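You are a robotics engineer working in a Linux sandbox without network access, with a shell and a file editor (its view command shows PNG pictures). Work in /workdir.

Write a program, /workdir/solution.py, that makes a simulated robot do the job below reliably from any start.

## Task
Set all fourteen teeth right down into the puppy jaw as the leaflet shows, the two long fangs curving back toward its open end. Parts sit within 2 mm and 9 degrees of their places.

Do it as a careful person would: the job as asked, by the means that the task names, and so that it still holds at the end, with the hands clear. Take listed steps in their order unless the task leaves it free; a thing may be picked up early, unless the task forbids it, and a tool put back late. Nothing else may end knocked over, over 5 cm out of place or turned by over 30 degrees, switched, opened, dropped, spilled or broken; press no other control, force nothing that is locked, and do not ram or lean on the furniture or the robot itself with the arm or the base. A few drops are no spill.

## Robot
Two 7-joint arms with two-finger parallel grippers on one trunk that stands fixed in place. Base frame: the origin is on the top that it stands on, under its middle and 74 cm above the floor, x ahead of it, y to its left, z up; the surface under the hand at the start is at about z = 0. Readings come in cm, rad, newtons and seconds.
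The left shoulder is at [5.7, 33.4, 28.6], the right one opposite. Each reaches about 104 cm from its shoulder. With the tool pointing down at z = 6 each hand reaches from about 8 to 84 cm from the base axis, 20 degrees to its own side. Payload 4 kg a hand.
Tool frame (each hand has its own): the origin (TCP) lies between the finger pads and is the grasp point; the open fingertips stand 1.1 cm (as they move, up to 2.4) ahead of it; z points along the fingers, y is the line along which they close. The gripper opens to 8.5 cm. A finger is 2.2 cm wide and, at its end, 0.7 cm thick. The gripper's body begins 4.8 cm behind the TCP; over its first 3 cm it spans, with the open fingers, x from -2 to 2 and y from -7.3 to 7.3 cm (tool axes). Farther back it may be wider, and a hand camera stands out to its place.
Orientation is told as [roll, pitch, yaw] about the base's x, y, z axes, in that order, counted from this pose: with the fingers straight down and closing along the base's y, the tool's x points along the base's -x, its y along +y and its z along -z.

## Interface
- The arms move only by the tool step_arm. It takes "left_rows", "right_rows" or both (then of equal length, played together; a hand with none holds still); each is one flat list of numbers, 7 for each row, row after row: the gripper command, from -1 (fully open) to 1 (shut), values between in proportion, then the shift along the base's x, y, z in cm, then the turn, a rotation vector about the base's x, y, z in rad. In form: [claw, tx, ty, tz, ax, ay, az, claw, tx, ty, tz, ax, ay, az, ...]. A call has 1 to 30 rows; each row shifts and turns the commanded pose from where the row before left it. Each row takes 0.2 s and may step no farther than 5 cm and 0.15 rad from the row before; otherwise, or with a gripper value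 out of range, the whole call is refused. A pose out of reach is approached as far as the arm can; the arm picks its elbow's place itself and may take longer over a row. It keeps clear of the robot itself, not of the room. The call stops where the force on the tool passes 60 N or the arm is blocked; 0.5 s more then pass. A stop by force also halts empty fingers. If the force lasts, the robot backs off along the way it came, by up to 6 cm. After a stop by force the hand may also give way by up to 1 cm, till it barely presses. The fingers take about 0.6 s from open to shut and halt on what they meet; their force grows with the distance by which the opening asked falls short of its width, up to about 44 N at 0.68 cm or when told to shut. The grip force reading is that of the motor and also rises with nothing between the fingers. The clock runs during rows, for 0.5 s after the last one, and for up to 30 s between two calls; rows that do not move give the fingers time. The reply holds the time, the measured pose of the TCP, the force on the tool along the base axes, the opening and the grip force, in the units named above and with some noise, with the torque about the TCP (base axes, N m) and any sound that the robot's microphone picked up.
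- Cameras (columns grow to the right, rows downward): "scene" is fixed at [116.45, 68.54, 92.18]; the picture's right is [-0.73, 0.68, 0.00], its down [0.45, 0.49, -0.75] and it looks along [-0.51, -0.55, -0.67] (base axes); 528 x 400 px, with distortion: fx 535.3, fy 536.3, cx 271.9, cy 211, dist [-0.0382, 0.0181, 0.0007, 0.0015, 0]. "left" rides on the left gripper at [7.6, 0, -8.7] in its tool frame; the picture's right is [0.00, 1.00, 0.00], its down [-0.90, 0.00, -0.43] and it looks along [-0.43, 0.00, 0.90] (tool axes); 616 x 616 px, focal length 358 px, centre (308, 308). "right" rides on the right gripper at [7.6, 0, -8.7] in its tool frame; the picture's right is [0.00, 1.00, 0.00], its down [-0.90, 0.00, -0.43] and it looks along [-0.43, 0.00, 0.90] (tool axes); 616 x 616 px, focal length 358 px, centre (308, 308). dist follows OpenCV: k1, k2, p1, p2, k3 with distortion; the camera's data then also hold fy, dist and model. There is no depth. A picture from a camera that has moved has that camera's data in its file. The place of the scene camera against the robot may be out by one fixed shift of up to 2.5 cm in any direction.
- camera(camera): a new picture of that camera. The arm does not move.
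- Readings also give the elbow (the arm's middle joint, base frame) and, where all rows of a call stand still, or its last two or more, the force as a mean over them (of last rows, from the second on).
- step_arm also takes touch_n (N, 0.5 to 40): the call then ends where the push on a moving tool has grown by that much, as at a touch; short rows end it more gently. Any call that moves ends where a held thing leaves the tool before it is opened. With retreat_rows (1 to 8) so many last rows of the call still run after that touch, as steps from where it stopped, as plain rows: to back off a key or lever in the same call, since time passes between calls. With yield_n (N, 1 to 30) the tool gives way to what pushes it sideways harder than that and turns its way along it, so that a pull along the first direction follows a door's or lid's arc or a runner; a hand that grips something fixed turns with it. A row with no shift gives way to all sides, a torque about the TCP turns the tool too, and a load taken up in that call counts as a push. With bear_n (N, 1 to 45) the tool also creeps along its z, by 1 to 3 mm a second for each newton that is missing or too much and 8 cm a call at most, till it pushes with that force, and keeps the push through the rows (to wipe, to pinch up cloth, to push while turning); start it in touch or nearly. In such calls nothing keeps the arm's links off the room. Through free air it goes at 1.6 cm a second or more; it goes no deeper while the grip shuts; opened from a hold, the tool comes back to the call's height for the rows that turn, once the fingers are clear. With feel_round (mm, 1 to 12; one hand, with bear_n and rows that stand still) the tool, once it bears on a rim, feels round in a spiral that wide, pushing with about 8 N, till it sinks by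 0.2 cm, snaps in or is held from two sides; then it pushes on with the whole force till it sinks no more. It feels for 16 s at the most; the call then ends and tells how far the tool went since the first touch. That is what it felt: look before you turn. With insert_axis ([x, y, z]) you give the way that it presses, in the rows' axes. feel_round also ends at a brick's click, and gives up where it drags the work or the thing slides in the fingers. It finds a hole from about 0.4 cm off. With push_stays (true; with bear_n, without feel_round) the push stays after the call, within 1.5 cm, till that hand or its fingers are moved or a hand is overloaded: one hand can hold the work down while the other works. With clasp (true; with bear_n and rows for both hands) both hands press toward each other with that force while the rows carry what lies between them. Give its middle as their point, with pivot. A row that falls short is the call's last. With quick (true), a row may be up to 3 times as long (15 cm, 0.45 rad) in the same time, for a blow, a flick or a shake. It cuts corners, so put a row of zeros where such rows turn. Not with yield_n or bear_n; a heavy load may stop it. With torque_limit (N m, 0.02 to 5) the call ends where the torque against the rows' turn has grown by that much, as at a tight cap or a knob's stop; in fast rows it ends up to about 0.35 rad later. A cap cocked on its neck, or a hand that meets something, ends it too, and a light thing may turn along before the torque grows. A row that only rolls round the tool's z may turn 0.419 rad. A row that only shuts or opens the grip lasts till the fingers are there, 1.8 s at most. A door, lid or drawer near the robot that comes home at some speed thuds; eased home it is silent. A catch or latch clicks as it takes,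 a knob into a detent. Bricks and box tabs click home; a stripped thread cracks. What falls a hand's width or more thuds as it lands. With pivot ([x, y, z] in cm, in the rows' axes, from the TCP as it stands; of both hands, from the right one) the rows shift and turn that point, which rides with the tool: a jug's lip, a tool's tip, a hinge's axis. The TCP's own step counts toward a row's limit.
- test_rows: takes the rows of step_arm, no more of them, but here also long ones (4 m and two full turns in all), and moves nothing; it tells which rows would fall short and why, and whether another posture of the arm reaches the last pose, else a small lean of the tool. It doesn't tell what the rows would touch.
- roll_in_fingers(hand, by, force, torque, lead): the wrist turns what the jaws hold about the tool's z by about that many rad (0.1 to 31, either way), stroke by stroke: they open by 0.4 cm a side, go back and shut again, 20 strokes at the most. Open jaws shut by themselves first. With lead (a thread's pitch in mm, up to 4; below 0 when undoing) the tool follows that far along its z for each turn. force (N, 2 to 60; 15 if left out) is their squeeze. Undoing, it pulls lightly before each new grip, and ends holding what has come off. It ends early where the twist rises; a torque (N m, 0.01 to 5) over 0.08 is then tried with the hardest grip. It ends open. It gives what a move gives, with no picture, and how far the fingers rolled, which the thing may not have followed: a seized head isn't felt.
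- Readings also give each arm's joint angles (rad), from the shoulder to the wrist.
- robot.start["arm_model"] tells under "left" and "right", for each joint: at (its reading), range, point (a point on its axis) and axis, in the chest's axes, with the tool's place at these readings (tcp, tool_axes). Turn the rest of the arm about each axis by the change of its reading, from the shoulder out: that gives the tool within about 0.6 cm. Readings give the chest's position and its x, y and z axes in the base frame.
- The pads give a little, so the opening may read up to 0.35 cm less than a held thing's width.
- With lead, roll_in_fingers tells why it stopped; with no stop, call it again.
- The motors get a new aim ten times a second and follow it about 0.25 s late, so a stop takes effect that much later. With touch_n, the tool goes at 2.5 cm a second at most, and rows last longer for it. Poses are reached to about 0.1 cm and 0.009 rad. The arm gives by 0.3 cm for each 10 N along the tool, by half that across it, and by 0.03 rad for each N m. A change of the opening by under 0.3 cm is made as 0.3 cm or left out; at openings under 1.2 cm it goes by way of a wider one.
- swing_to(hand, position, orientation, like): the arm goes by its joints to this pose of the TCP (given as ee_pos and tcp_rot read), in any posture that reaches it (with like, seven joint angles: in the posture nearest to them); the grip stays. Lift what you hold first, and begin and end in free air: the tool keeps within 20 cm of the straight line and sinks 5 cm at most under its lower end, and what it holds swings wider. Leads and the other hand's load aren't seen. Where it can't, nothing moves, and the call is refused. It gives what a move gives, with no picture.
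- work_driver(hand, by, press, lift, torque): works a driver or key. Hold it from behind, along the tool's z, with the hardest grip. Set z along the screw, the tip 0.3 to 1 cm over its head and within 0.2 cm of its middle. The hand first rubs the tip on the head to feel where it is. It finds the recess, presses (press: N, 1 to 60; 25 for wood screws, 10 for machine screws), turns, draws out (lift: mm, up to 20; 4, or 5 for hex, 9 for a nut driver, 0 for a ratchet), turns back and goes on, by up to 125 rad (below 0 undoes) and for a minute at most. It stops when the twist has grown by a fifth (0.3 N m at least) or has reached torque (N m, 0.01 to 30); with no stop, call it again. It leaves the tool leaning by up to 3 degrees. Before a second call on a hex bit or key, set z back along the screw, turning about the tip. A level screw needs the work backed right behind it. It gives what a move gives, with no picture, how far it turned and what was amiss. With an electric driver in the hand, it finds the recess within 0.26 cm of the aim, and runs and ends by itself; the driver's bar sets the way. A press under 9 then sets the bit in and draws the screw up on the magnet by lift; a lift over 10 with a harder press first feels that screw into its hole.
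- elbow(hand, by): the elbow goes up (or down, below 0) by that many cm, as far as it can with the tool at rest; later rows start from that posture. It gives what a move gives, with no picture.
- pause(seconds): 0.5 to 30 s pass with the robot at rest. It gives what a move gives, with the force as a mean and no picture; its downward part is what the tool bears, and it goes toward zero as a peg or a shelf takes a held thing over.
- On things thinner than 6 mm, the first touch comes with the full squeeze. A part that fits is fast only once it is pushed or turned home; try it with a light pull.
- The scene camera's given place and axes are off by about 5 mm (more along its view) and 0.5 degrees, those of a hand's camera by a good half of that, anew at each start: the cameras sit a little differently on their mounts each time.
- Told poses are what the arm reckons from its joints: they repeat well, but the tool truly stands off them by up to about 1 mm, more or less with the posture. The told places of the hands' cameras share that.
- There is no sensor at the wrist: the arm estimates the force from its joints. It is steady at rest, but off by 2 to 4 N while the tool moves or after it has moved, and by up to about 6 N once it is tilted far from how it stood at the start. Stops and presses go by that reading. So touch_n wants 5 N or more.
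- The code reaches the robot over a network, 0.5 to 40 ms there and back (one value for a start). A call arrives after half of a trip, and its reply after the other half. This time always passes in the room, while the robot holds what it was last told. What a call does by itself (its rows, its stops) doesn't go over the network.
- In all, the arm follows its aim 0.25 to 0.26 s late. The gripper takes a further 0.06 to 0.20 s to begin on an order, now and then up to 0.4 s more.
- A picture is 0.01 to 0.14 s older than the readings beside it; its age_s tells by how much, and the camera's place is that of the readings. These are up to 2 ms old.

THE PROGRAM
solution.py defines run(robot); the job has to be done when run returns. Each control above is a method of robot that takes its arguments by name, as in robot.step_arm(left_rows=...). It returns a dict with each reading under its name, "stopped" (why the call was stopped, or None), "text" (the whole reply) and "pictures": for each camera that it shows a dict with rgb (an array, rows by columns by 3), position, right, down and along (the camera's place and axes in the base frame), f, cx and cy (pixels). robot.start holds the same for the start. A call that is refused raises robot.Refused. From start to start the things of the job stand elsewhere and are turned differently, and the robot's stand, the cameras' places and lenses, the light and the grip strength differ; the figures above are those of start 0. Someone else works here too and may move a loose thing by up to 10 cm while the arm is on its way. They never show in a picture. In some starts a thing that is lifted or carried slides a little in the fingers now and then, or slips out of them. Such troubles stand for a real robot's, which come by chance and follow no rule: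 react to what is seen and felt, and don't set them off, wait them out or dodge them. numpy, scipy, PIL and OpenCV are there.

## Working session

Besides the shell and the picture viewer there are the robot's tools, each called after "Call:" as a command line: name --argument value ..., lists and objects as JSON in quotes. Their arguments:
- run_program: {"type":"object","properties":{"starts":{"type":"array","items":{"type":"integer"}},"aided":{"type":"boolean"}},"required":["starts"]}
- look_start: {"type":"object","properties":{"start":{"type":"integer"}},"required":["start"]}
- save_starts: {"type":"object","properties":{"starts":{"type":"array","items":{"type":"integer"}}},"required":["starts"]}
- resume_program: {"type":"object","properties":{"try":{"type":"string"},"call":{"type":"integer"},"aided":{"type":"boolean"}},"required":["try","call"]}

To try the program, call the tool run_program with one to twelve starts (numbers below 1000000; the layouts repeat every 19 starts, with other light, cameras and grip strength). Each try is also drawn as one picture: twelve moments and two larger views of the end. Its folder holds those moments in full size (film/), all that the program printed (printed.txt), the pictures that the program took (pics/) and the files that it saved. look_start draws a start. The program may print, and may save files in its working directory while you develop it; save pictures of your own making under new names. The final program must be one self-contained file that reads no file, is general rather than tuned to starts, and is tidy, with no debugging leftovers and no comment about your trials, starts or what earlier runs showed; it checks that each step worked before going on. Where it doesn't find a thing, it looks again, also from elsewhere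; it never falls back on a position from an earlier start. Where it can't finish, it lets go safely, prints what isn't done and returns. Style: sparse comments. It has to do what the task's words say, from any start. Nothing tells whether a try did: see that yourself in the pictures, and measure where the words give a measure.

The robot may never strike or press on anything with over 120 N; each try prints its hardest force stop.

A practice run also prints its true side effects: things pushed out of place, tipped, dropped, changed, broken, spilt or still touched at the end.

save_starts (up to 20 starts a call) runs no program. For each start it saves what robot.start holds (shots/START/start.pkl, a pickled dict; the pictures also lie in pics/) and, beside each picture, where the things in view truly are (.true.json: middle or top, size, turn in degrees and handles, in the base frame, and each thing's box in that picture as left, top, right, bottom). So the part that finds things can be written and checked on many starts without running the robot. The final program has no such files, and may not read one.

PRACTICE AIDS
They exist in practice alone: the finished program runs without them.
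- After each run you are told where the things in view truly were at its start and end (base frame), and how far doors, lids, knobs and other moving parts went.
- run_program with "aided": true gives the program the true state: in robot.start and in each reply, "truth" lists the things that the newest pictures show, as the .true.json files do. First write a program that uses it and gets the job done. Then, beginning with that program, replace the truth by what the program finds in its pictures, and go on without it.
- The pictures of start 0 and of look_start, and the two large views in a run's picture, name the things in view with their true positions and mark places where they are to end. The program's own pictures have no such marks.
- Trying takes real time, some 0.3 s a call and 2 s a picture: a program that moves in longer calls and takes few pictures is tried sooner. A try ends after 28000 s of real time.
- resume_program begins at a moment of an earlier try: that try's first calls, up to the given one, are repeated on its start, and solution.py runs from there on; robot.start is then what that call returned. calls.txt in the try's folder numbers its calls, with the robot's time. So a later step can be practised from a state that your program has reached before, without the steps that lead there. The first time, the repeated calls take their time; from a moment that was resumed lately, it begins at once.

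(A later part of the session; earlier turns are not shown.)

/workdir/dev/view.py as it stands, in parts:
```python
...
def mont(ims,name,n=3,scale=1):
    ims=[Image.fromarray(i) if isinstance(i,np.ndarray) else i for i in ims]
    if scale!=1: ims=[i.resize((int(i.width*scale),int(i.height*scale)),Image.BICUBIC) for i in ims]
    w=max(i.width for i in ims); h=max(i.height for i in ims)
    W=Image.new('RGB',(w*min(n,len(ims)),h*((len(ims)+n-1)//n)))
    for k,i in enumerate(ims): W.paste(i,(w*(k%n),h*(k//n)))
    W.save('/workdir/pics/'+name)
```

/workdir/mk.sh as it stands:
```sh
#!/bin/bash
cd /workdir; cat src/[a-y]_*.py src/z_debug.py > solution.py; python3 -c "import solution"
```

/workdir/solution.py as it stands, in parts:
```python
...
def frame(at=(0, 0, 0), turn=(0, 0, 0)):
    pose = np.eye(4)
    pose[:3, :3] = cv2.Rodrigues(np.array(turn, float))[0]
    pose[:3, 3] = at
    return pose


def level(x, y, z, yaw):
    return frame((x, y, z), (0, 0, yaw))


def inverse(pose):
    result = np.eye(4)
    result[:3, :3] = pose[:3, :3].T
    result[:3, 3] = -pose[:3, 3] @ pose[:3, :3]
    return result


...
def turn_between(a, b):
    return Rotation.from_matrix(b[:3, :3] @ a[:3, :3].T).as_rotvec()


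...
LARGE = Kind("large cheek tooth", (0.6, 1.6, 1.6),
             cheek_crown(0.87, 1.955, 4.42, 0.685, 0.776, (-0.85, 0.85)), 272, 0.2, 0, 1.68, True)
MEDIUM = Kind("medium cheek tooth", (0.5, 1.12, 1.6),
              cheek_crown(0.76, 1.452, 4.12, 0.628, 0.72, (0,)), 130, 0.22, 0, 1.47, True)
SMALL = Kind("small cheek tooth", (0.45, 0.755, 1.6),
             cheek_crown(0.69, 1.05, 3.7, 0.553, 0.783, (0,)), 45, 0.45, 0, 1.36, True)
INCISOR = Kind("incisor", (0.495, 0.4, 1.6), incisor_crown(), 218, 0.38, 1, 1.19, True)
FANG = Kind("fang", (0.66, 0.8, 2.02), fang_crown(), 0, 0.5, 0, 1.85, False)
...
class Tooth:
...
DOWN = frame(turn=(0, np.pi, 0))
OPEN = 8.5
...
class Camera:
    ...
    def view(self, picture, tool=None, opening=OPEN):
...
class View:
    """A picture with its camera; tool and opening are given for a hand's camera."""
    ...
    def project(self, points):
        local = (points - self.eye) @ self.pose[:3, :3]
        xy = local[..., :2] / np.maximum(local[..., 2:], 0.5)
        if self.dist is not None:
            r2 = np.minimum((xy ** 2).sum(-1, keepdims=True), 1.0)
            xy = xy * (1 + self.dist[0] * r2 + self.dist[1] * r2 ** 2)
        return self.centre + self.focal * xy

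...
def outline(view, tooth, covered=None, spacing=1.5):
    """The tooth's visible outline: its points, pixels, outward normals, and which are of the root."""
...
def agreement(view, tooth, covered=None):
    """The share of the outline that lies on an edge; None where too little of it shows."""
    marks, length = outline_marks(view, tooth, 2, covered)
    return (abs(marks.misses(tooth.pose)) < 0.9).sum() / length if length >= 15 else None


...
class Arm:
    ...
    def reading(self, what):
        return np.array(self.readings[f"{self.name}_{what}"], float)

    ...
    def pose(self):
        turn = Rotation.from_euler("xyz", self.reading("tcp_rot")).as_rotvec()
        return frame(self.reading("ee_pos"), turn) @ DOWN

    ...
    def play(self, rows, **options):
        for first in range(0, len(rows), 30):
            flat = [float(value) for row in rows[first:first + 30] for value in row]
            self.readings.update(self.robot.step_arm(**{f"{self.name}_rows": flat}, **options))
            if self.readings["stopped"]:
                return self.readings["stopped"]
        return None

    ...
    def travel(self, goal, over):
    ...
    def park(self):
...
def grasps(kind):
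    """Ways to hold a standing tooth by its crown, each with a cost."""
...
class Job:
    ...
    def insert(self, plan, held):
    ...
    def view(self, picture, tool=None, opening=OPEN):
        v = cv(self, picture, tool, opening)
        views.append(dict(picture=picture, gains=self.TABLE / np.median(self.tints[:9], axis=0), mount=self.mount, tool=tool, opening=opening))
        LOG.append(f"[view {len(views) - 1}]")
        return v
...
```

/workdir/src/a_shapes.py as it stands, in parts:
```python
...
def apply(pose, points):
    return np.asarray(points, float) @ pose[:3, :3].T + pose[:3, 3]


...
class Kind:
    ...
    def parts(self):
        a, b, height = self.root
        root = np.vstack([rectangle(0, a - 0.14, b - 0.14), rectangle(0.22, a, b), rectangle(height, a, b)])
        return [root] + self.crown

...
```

```bash
cd /workdir; cat dev/view.py; cat > dev/ld.py <<'E'
import pickle, sys, numpy as np, cv2
sys.path.insert(0,'/workdir'); sys.path.insert(0,'/workdir/dev')
import solution as S
from solution import *
from view import mont
def views(run):
    import glob
    d=glob.glob(f'/workdir/runs/{run}_*')[0] if not str(run).startswith('/') else run
    return pickle.load(open(d+'/views.pkl','rb'))
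def V(d): return View(**d)
def crop(view, centre, half=60, zoom=4, dots=(), gain=1.0):
    x,y=np.round(centre).astype(int)
    im=np.clip(view.rgb*gain,0,255).astype(np.uint8)
    im=cv2.copyMakeBorder(im,200,200,200,200,cv2.BORDER_CONSTANT)
    c=im[y+200-half:y+200+half,x+200-half:x+200+half]
    c=cv2.resize(c,None,fx=zoom,fy=zoom,interpolation=cv2.INTER_CUBIC)
    for pts,col in dots:
        for p in pts:
            q=((np.array(p)-(x-half,y-half))+0.5)*zoom-0.5
            cv2.circle(c,(int(round(q[0])),int(round(q[1]))),1,col,-1)
    return c
E
cat > dev/h1.py <<'E'
from ld import *
vs=views('008')
ims=[]
for i,kind,p in ((16,LARGE,(0.02,0,4.25)),(19,LARGE,(0,0,4.26)),(22,MEDIUM,(-0.04,0,4.29)),(28,SMALL,(-0.05,0,4.32)),(34,INCISOR,(-0.02,0,4.35)),(52,FANG,(-0.04,0,4.68))):
    v=V(vs[i])
    best=None
    for g,c in grasps(kind):
        if c==0:
            held=inverse(g); held[:3,3]=p
            t=Tooth(kind,v.tool@held,False)
            a=agreement(v,t)
            if best is None or a>best[0]: best=(a,t)
    t=best[1]
    print(i,best[0])
    ims.append(crop(v,v.project(t.middle),50,4,[(outline(v,t,spacing=3)[1],(0,255,0))]))
mont(ims,'h1.png',3,1)
E
cd dev; python3 h1.py
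```

```text
import pickle,numpy as np
from PIL import Image
def mont(ims,name,n=3,scale=1):
    ims=[Image.fromarray(i) if isinstance(i,np.ndarray) else i for i in ims]
    if scale!=1: ims=[i.resize((int(i.width*scale),int(i.height*scale)),Image.BICUBIC) for i in ims]
    w=max(i.width for i in ims); h=max(i.height for i in ims)
    W=Image.new('RGB',(w*min(n,len(ims)),h*((len(ims)+n-1)//n)))
    for k,i in enumerate(ims): W.paste(i,(w*(k%n),h*(k//n)))
    W.save('/workdir/pics/'+name)
16 0.30177514792899407
19 0.28402366863905326
22 0.6524822695035462
28 0.48175182481751827
34 0.5327868852459017
52 0.44285714285714284
```

View /workdir/pics/h1.png

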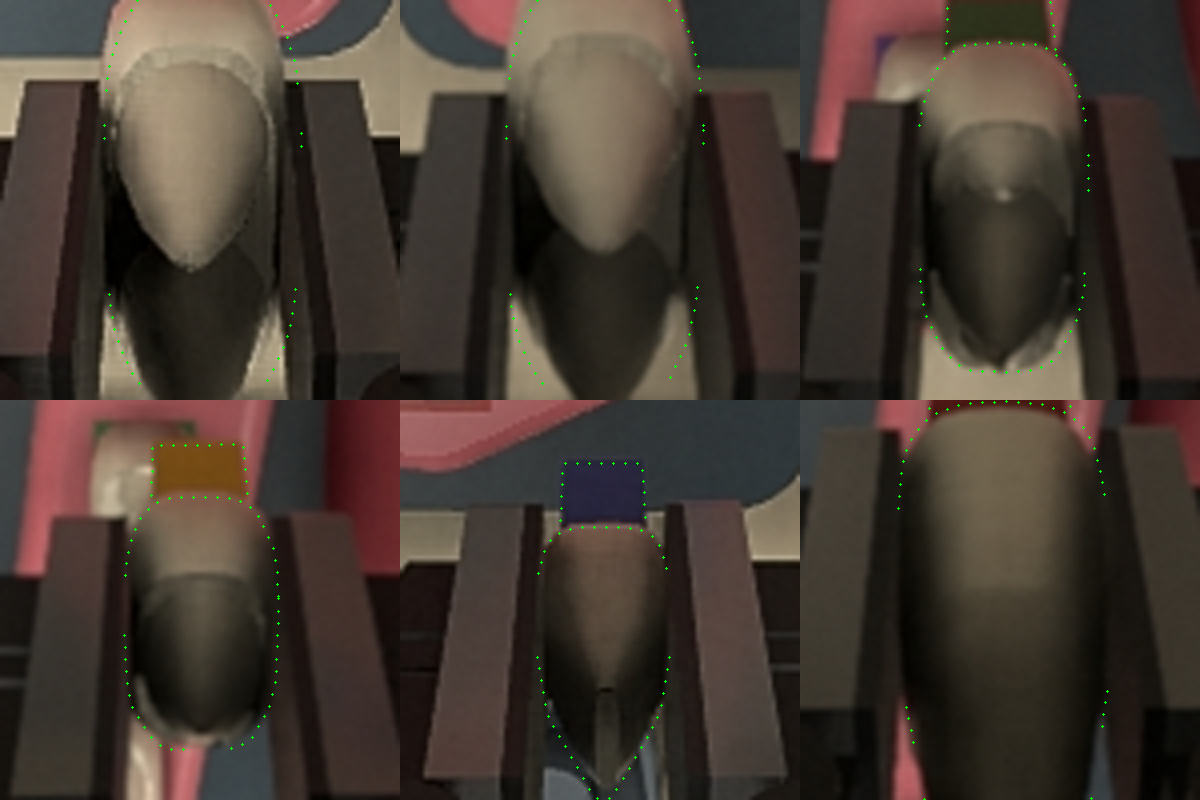

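```bash
cd /workdir/dev; cat > h1.py <<'E'
from ld import *
vs=views('008')
ims=[]
for i,kind,p in ((16,LARGE,(0.02,0,4.25)),(19,LARGE,(0,0,4.26)),(52,FANG,(-0.04,0,4.68))):
    v=V(vs[i])
    g=[g for g,c in grasps(kind) if c==0]
    best=None
    for g in g:
        held=inverse(g); held[:3,3]=p
        t=Tooth(kind,v.tool@held,False)
        a=agreement(v,t)
        if best is None or a>best[0]: best=(a,t)
    t=best[1]
    ims.append(crop(v,v.project(t.middle)-(0,25),65,3,[(outline(v,t,spacing=3)[1],(0,255,0))],1.3))
mont(ims,'h1.png',3,1)
E
python3 h1.py
```

```text
(no output)
```

View /workdir/pics/h1.png

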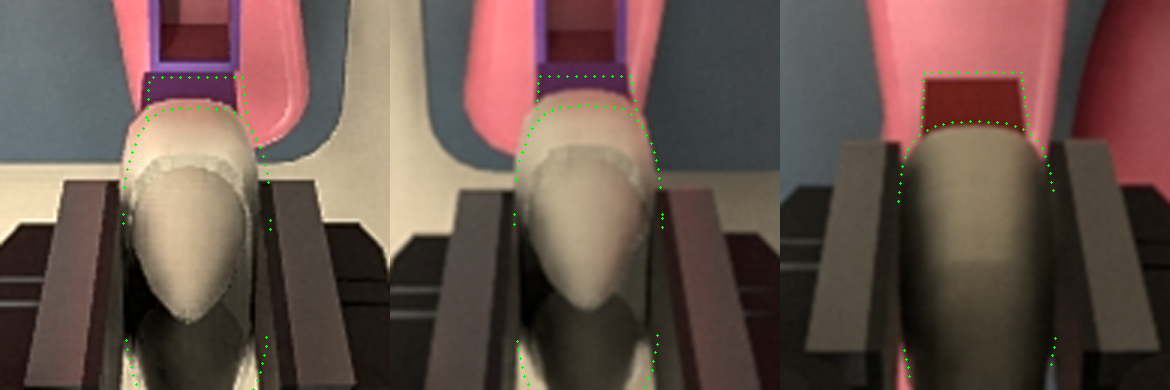

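```bash
cd /workdir/dev; grep -n "" ../runs/008_start0/trace.txt | sed -n '18,31p;35,50p' | cut -c1-150; cat > h1.py <<'E'
from ld import *
vs=views('008')
ims=[]
for i,kind,p in ((16,LARGE,(0.02,0,4.25)),(19,LARGE,(0,0,4.26))):
    v=V(vs[i])
    g=[g for g,c in grasps(kind) if c==0][0]
    held=inverse(g); held[:3,3]=p
    t=Tooth(kind,v.tool@held,False)
    ims.append(crop(v,v.project(t.middle),95,3,[(outline(v,t,spacing=3)[1],(0,255,0)),(v.project(apply(t.pose,np.vstack([kind.parts[2][-24:],kind.parts[3][-24:],kind.parts[2][:24],kind.parts[3][:24]]))),(255,0,0))],1.5))
mont(ims,'h1.png',3,1)
E
python3 h1.py
```

```text
18:32 t=74.2 right n=8  [ 45.95 -18.76  13.     0.    -0.    -3.1 ] F=[-1.   1.8 -1.5] w=3.33 el=[ 24.1 -25.   65.7] 
19:34 t=75.6 right n=4  [ 46.   -18.73   8.03   0.     0.    -3.09] F=[-0.1  2.7  1.2] w=3.33 el=[ 27.31 -23.91  63.69] 
20:34 t=77.5 right n=7 {'touch_n': 8} [ 46.04 -18.76   5.03  -0.     0.    -3.1 ] F=[-1.1 -0.1  0.4] w=3.33 el=[ 29.3  -22.99  62.11] 
21:35 t=78.2 right n=1  [ 46.   -18.71   4.89   0.    -0.    -3.09] F=[-0.6  0.7  0.6] w=3.33 el=[ 29.42 -23.19  62.2 ] 
22:36 t=79.6 right n=2  [ 46.   -18.72   4.88   0.    -0.    -3.09] F=[-0.6  0.6  0.6] w=1.68 el=[ 29.42 -23.19  62.2 ] 
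23:37 t=80.5 right n=2  [ 46.05 -18.68   6.7    0.    -0.    -3.09] F=[-0.9  0.7 -0.7] w=1.68 el=[ 28.2  -23.59  63.1 ] 
24:37 t=83.2 right n=11  [40.27  0.37 13.09  0.    0.    3.06] F=[ 0.2  0.9 -1.3] w=1.68 el=[ 21.5 -15.5  63.6] 
25:42 t=85.1 right n=6  [41.41  0.08  8.97  0.01  0.04  3.06] F=[-1.1  2.9 -0.2] w=1.68 el=[ 24.51 -14.31  61.4 ] 
26:43 t=85.8 right n=1  [41.42  0.08  8.94  0.01  0.04  3.06] F=[-0.9  2.9 -0.2] w=1.68 el=[ 24.51 -14.31  61.4 ] 
27:44 t=86.5 right n=1  [41.37  0.13  9.01  0.01  0.04  3.07] F=[-0.8  2.6 -0.3] w=1.68 el=[ 24.71 -14.49  61.38] 
28:45 t=87.3 right n=1  [41.47  0.1   8.99  0.02  0.03  3.06] F=[-1.1  2.3 -0.2] w=1.68 el=[ 24.49 -14.4   61.5 ] 
29:45 t=89.5 right n=8 {'touch_n': 7} [41.51  0.14  7.3   0.01  0.04  3.06] F=[0.8 0.9 0. ] w=1.68 el=[ 25.29 -13.7   60.59] stopped in row 8 (right h
30:46 t=91.1 right n=4 {'touch_n': 15} [41.5   0.12  7.23  0.01  0.03  3.06] F=[-0.3  1.3  0.3] w=1.68 el=[ 25.21 -13.7   60.59] stopped in row 4 (rig
31:47 t=92.2 right n=2  [41.37  0.13  7.24  0.01  0.04  3.06] F=[-1.2  1.8 -0.1] w=2.34 el=[ 25.42 -13.79  60.68] 
35:53 t=104.5 left n=4  [48.44 36.84  8.11  0.    0.   -3.08] F=[ 1.2 -1.1 -0.4] w=3.25 el=[29.3  32.39 63.6 ] 
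36:53 t=106.5 left n=7 {'touch_n': 8} [48.38 36.95  4.99  0.    0.   -3.08] F=[ 2.1 -0.4  0.6] w=3.25 el=[31.49 32.49 62.1 ] 
37:54 t=107.2 left n=1  [48.46 36.89  4.99 -0.   -0.01 -3.08] F=[1.8 0.6 1.4] w=3.25 el=[31.41 32.7  62.09] 
38:55 t=108.0 left n=1  [48.34 36.88  5.    0.    0.   -3.08] F=[ 1.9  0.7 -0.4] w=3.25 el=[31.39 32.42 62.12] 
39:56 t=108.7 left n=1  [48.4  36.8   4.97  0.    0.   -3.08] F=[0.9 0.7 0.6] w=3.25 el=[31.49 32.4  62.09] 
40:56 t=110.0 left n=2  [48.45 36.86  4.97 -0.    0.01 -3.07] F=[ 1.4 -1.1  0.6] w=1.68 el=[31.6  32.6  61.98] 
41:57 t=110.9 left n=2  [48.42 36.86  6.78 -0.    0.01 -3.07] F=[ 1.7 -2.   0.6] w=1.68 el=[30.3  32.49 62.9 ] 
42:57 t=113.9 left n=12  [41.34 13.84 13.02  0.   -0.01  3.05] F=[ 0.8 -0.5 -0.3] w=1.68 el=[21.1  22.73 66.52] 
43:62 t=115.7 left n=6  [42.42 13.69  9.01  0.01 -0.    3.1 ] F=[ 3.8 -0.9  1.6] w=1.68 el=[24.2  20.82 64.5 ] 
44:63 t=116.5 left n=1  [42.42 13.61  9.02  0.01 -0.    3.1 ] F=[ 4.  -0.9  1.3] w=1.68 el=[24.09 20.72 64.51] 
45:64 t=117.2 left n=1  [42.43 13.63  8.97  0.01 -0.01  3.1 ] F=[ 3.1 -0.2  2.3] w=1.68 el=[23.99 20.82 64.61] 
46:65 t=117.9 left n=1  [42.39 13.59  9.03  0.01 -0.01  3.09] F=[ 3.  -1.3  1.2] w=1.68 el=[23.99 20.71 64.58] 
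47:65 t=119.0 left n=8 {'touch_n': 7} [42.39 13.61  9.    0.01 -0.01  3.09] F=[ 5.2  0.6 -0.3] w=1.68 el=[23.91 20.7  64.6 ] stopped in row 3 (left ha
48:66 t=120.5 left n=10 {'touch_n': 15} [42.47 13.64  8.95  0.01 -0.01  3.1 ] F=[4.3 0.3 1.5] w=1.68 el=[24.2  20.69 64.51] stopped in row 5 (left han
49:67 t=121.6 left n=2  [42.31 13.64  8.84  0.01  0.    3.1 ] F=[ 0.9 -1.7  1.1] w=2.34 el=[24.29 20.8  64.41] 
50:67 t=122.9 left n=4  [42.31 13.6  13.05  0.01  0.    3.09] F=[1.1 0.  2.3] w=2.34 el=[21.79 22.21 66.11] 
```

View /workdir/pics/h1.png

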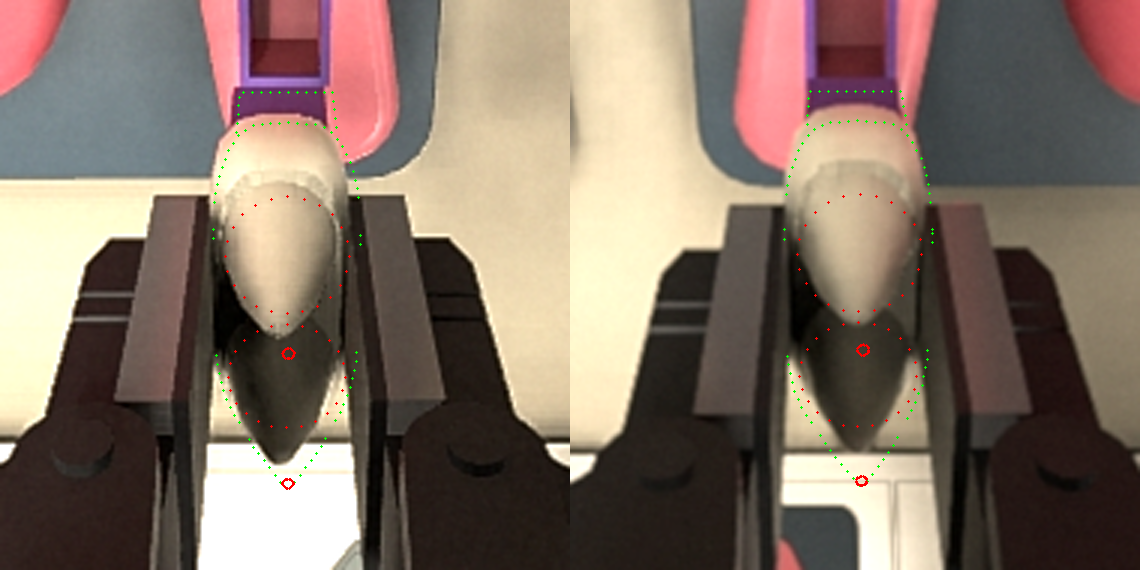

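```bash
cd /workdir; cat src/[a-y]_*.py > solution.py; cat >> solution.py <<'E'

np.set_printoptions(precision=3, suppress=True, linewidth=200)
def DBG(*a): pass
def run(robot):
    job = Job(robot)
    for a in job.arms: a.park()
    arm = job.arms[0]
    arm.asked = 1.5
    goal = level(50, 15, 14, 3.0) @ DOWN
    arm.travel(goal, 15)
    out = open("exp.txt", "w")
    cmd = arm.pose.copy()
    def step(d, n=1, tag="", **kw):
        nonlocal cmd
        d = np.array(d, float)
        arm.play([[1 - 2 * arm.asked / OPEN, *d]] * n, **kw)
        for _ in range(n):
            cmd[:3, 3] += d[:3]; cmd[:3, :3] = frame(turn=d[3:])[:3, :3] @ cmd[:3, :3]
        print(tag, arm.pose[:3, 3] - cmd[:3, 3], turn_between(cmd, arm.pose) * 100, arm.reading("joint angles"), file=out)
    for i in range(3): step([0]*6, tag="still")
    step([0]*6, 10, tag="still10")
    for i in range(12): step([.02,0,0,0,0,0], tag="+x")
    for i in range(8): step([0,-.03,0,0,0,0], tag="-y")
    for i in range(8): step([0,0,0,0,.002,0], tag="pitch")
    for i in range(8): step([0,0,-.3,0,0,0], tag="down")
    for i in range(3):
        step([0,0,.3,0,0,0], 8, tag="up8")
        step([0,0,-.3,0,0,0], 8, tag="down8")
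    for i in range(4):
        step([2,1,0,0,0,.1], 2, tag="far")
        step([0]*6, 3, tag="still")
    out.close()
E
```

```text
(no output)
```

Call:
run_program --starts '[0]' --aided true

```text
start 0: the program ran to its end; ended at 67 s after 57 calls; force stops 0; side effects: none; picture: runs/009_start0/film.png
truly, at the start (base frame, cm): puppy jaw middle [48.8, 6.3, 2.2], turned 85.0 degrees; incisor tooth middle [46.1, -24.8, 2.6], turned 92.0 degrees; incisor tooth middle [38.1, -13.1, 2.6], turned 92.0 degrees; incisor tooth middle [53.3, -18.5, 2.6], turned 92.0 degrees; canine tooth middle [38.2, -19.1, 4.1], turned 92.0 degrees; small cheek tooth middle [53.6, -24.5, 2.6], turned 92.0 degrees; medium cheek tooth middle [45.6, -12.8, 2.8], turned 92.0 degrees; large cheek tooth middle [45.8, -18.8, 2.9], turned 92.0 degrees; incisor tooth middle [56.7, 25.3, 2.6], turned 93.0 degrees; incisor tooth middle [48.8, 30.8, 2.6], turned 93.0 degrees; incisor tooth middle [41.0, 36.4, 2.6], turned 93.0 degrees; canine tooth middle [55.8, 37.3, 4.1], turned 93.0 degrees; small cheek tooth middle [41.7, 24.4, 2.6], turned 93.0 degrees; medium cheek tooth middle [56.3, 31.3, 2.8], turned 93.0 degrees; large cheek tooth middle [48.4, 36.8, 2.9], turned 93.0 degrees; puppy jaw parts tray middle [45.8, -18.8, 0.8], turned 92.0 degrees
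truly, at the end (base frame, cm): puppy jaw middle [48.8, 6.3, 2.2], turned 85.0 degrees; incisor tooth middle [46.1, -24.8, 2.6], turned 92.0 degrees; incisor tooth middle [38.1, -13.1, 2.6], turned 92.0 degrees; incisor tooth middle [53.3, -18.5, 2.6], turned 92.0 degrees; canine tooth middle [38.2, -19.1, 4.1], turned 92.0 degrees; small cheek tooth middle [53.6, -24.5, 2.6], turned 92.0 degrees; medium cheek tooth middle [45.6, -12.8, 2.8], turned 92.0 degrees; large cheek tooth middle [45.8, -18.8, 2.9], turned 92.0 degrees; incisor tooth middle [56.7, 25.3, 2.6], turned 93.0 degrees; incisor tooth middle [48.8, 30.8, 2.6], turned 93.0 degrees; incisor tooth middle [41.0, 36.4, 2.6], turned 93.0 degrees; canine tooth middle [55.8, 37.3, 4.1], turned 93.0 degrees; small cheek tooth middle [41.7, 24.4, 2.6], turned 93.0 degrees; medium cheek tooth middle [56.3, 31.3, 2.8], turned 93.0 degrees; large cheek tooth middle [48.4, 36.8, 2.9], turned 93.0 degrees; puppy jaw parts tray middle [48.8, 30.8, 0.8], turned 93.0 degrees
```

```bash
cd /workdir; ./mk.sh; cat runs/009_start0/exp.txt
```

```text
still [0.02 0.   0.05] [-0.028 -0.198  0.   ] [ 0.377  0.569 -0.014  1.655  0.014  0.922 -0.257]
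still [0.02 0.   0.05] [-0.028 -0.198  0.   ] [ 0.377  0.569 -0.014  1.655  0.014  0.922 -0.257]
still [0.02 0.   0.05] [-0.028 -0.198  0.   ] [ 0.377  0.569 -0.014  1.655  0.014  0.922 -0.257]
still10 [0.02 0.   0.05] [-0.028 -0.198  0.   ] [ 0.377  0.569 -0.014  1.655  0.014  0.922 -0.257]
+x [ 0.11 -0.07  0.06] [-0.028 -0.198 -0.2  ] [ 0.377  0.571 -0.014  1.651  0.014  0.923 -0.257]
+x [ 0.07 -0.03  0.06] [-0.028 -0.198  0.   ] [ 0.377  0.571 -0.014  1.651  0.014  0.923 -0.257]
+x [ 0.05 -0.03  0.06] [-0.028 -0.198  0.   ] [ 0.377  0.571 -0.014  1.651  0.014  0.923 -0.257]
+x [ 0.03 -0.03  0.06] [-0.028 -0.198  0.   ] [ 0.377  0.571 -0.014  1.651  0.014  0.923 -0.257]
+x [ 0.16 -0.02  0.08] [-0.028 -0.198  0.   ] [ 0.377  0.572 -0.014  1.646  0.014  0.925 -0.255]
+x [ 0.05 -0.03  0.06] [-0.028 -0.198  0.   ] [ 0.377  0.572 -0.014  1.649  0.014  0.923 -0.257]
+x [ 0.04 -0.03  0.06] [-0.028 -0.198  0.   ] [ 0.377  0.572 -0.014  1.649  0.014  0.923 -0.257]
+x [ 0.02 -0.03  0.06] [-0.028 -0.198  0.   ] [ 0.377  0.572 -0.014  1.649  0.014  0.923 -0.257]
+x [-0.   -0.04  0.06] [-0.028 -0.198  0.   ] [ 0.377  0.572 -0.014  1.649  0.014  0.923 -0.257]
+x [ 0.1  -0.04  0.04] [0. 0. 0.] [ 0.375  0.574 -0.014  1.644  0.012  0.927 -0.255]
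+x [ 0.08 -0.05  0.07] [-0.028 -0.198  0.   ] [ 0.377  0.574 -0.014  1.646  0.012  0.927 -0.255]
+x [ 0.06 -0.05  0.07] [-0.028 -0.198  0.   ] [ 0.377  0.574 -0.014  1.646  0.012  0.927 -0.255]
-y [ 0.06 -0.02  0.06] [-0.028 -0.198  0.   ] [ 0.377  0.574 -0.014  1.646  0.012  0.927 -0.255]
-y [0.06 0.01 0.07] [-0.028 -0.198  0.   ] [ 0.377  0.574 -0.014  1.646  0.014  0.927 -0.255]
-y [ 0.11 -0.04  0.08] [-0.028 -0.198  0.   ] [ 0.377  0.576 -0.014  1.642  0.012  0.929 -0.257]
-y [ 0.11 -0.    0.07] [-0.028 -0.198  0.   ] [ 0.377  0.576 -0.014  1.642  0.012  0.927 -0.257]
-y [ 0.03 -0.06  0.05] [-0.028 -0.198 -0.2  ] [ 0.379  0.574 -0.014  1.644  0.014  0.927 -0.258]
-y [ 0.04 -0.03  0.06] [-0.028 -0.198  0.   ] [ 0.379  0.574 -0.014  1.642  0.014  0.927 -0.258]
-y [ 0.1  -0.05  0.07] [-0.028 -0.198  0.   ] [ 0.379  0.576 -0.014  1.641  0.012  0.927 -0.258]
-y [ 0.12 -0.05  0.05] [-0.028 -0.198  0.   ] [ 0.38   0.578 -0.014  1.641  0.012  0.929 -0.258]
pitch [ 0.12 -0.05  0.05] [-0.028 -0.398  0.   ] [ 0.38   0.576 -0.014  1.641  0.014  0.929 -0.258]
pitch [ 0.12 -0.05  0.06] [-0.028 -0.598  0.   ] [ 0.38   0.576 -0.014  1.641  0.012  0.929 -0.258]
pitch [ 0.13 -0.05  0.05] [-0.638 -0.106  0.005] [ 0.372  0.579 -0.019  1.635  0.005  0.934 -0.25 ]
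pitch [ 0.13 -0.05  0.05] [-0.638 -0.306  0.006] [ 0.372  0.579 -0.019  1.637  0.005  0.934 -0.25 ]
pitch [ 0.13 -0.05  0.05] [-0.638 -0.506  0.007] [ 0.372  0.579 -0.019  1.637  0.005  0.934 -0.25 ]
pitch [ 0.13 -0.06  0.06] [-0.045 -0.083  0.002] [ 0.375  0.583 -0.017  1.627  0.009  0.946 -0.253]
pitch [ 0.13 -0.05  0.04] [-0.045 -0.283  0.002] [ 0.375  0.583 -0.017  1.627  0.009  0.946 -0.253]
pitch [ 0.13 -0.05  0.05] [-0.045 -0.483  0.002] [ 0.375  0.583 -0.017  1.627  0.009  0.946 -0.253]
down [ 0.14 -0.02  0.03] [-0.017 -0.285  0.002] [ 0.375  0.588 -0.017  1.63   0.009  0.937 -0.253]
down [ 0.1  -0.01  0.01] [-0.017 -0.285  0.002] [ 0.375  0.593 -0.017  1.635  0.009  0.929 -0.253]
down [ 0.12 -0.03  0.08] [-0.045 -0.483  0.002] [ 0.375  0.597 -0.016  1.637  0.009  0.923 -0.253]
down [0.09 0.04 0.  ] [-0.045 -0.483  0.002] [ 0.374  0.6   -0.016  1.644  0.009  0.911 -0.253]
down [ 0.05 -0.    0.05] [-0.045 -0.483  0.002] [ 0.375  0.604 -0.016  1.646  0.009  0.906 -0.253]
down [ 0.06 -0.    0.  ] [-0.017 -0.285  0.002] [ 0.375  0.611 -0.016  1.649  0.009  0.897 -0.253]
down [0.04 0.01 0.1 ] [-0.017 -0.285  0.002] [ 0.375  0.613 -0.016  1.653  0.009  0.89  -0.255]
down [0.05 0.02 0.05] [-0.045 -0.483  0.002] [ 0.375  0.618 -0.016  1.656  0.009  0.881 -0.255]
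up8 [ 0.04 -0.03  0.06] [-0.045 -0.483  0.002] [ 0.375  0.583 -0.017  1.63   0.009  0.942 -0.255]
down8 [ 0.04 -0.03  0.04] [-0.017 -0.285  0.002] [ 0.375  0.62  -0.017  1.656  0.009  0.881 -0.255]
up8 [ 0.08 -0.09  0.1 ] [-0.045 -0.483  0.002] [ 0.375  0.583 -0.017  1.628  0.009  0.944 -0.255]
down8 [ 0.04 -0.03  0.05] [-0.017 -0.285  0.002] [ 0.375  0.618 -0.017  1.656  0.01   0.881 -0.255]
up8 [ 0.09 -0.07  0.08] [-0.045 -0.483  0.002] [ 0.375  0.583 -0.017  1.628  0.009  0.944 -0.255]
down8 [ 0.03 -0.04  0.01] [-0.017 -0.285  0.002] [ 0.375  0.618 -0.017  1.656  0.01   0.881 -0.257]
far [ 0.08 -0.04  0.  ] [-0.677 -0.026  0.234] [ 0.335  0.675  0.033  1.541 -0.04   0.941 -0.347]
still [ 0.04 -0.08  0.03] [-0.671 -0.125  0.033] [ 0.337  0.674  0.033  1.545 -0.038  0.939 -0.347]
far [ 0.12 -0.    0.07] [-0.606 -0.355  0.733] [ 0.305  0.737  0.089  1.414 -0.086  1.009 -0.461]
still [ 0.08 -0.03  0.09] [-0.58  -0.45   0.333] [ 0.307  0.735  0.089  1.417 -0.084  1.005 -0.461]
far [ 0.09 -0.05  0.04] [-0.3   -0.468  0.529] [ 0.278  0.806  0.14   1.271 -0.129  1.084 -0.585]
still [ 0.04 -0.07  0.04] [-0.211 -0.646  0.429] [ 0.279  0.805  0.141  1.274 -0.127  1.08  -0.585]
far [ 0.06 -0.03  0.01] [-0.036  0.245  0.319] [ 0.244  0.894  0.188  1.091 -0.173  1.187 -0.721]
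still [ 0.02 -0.09  0.03] [ 0.008  0.026 -0.079] [ 0.246  0.892  0.188  1.094 -0.171  1.183 -0.719]
```

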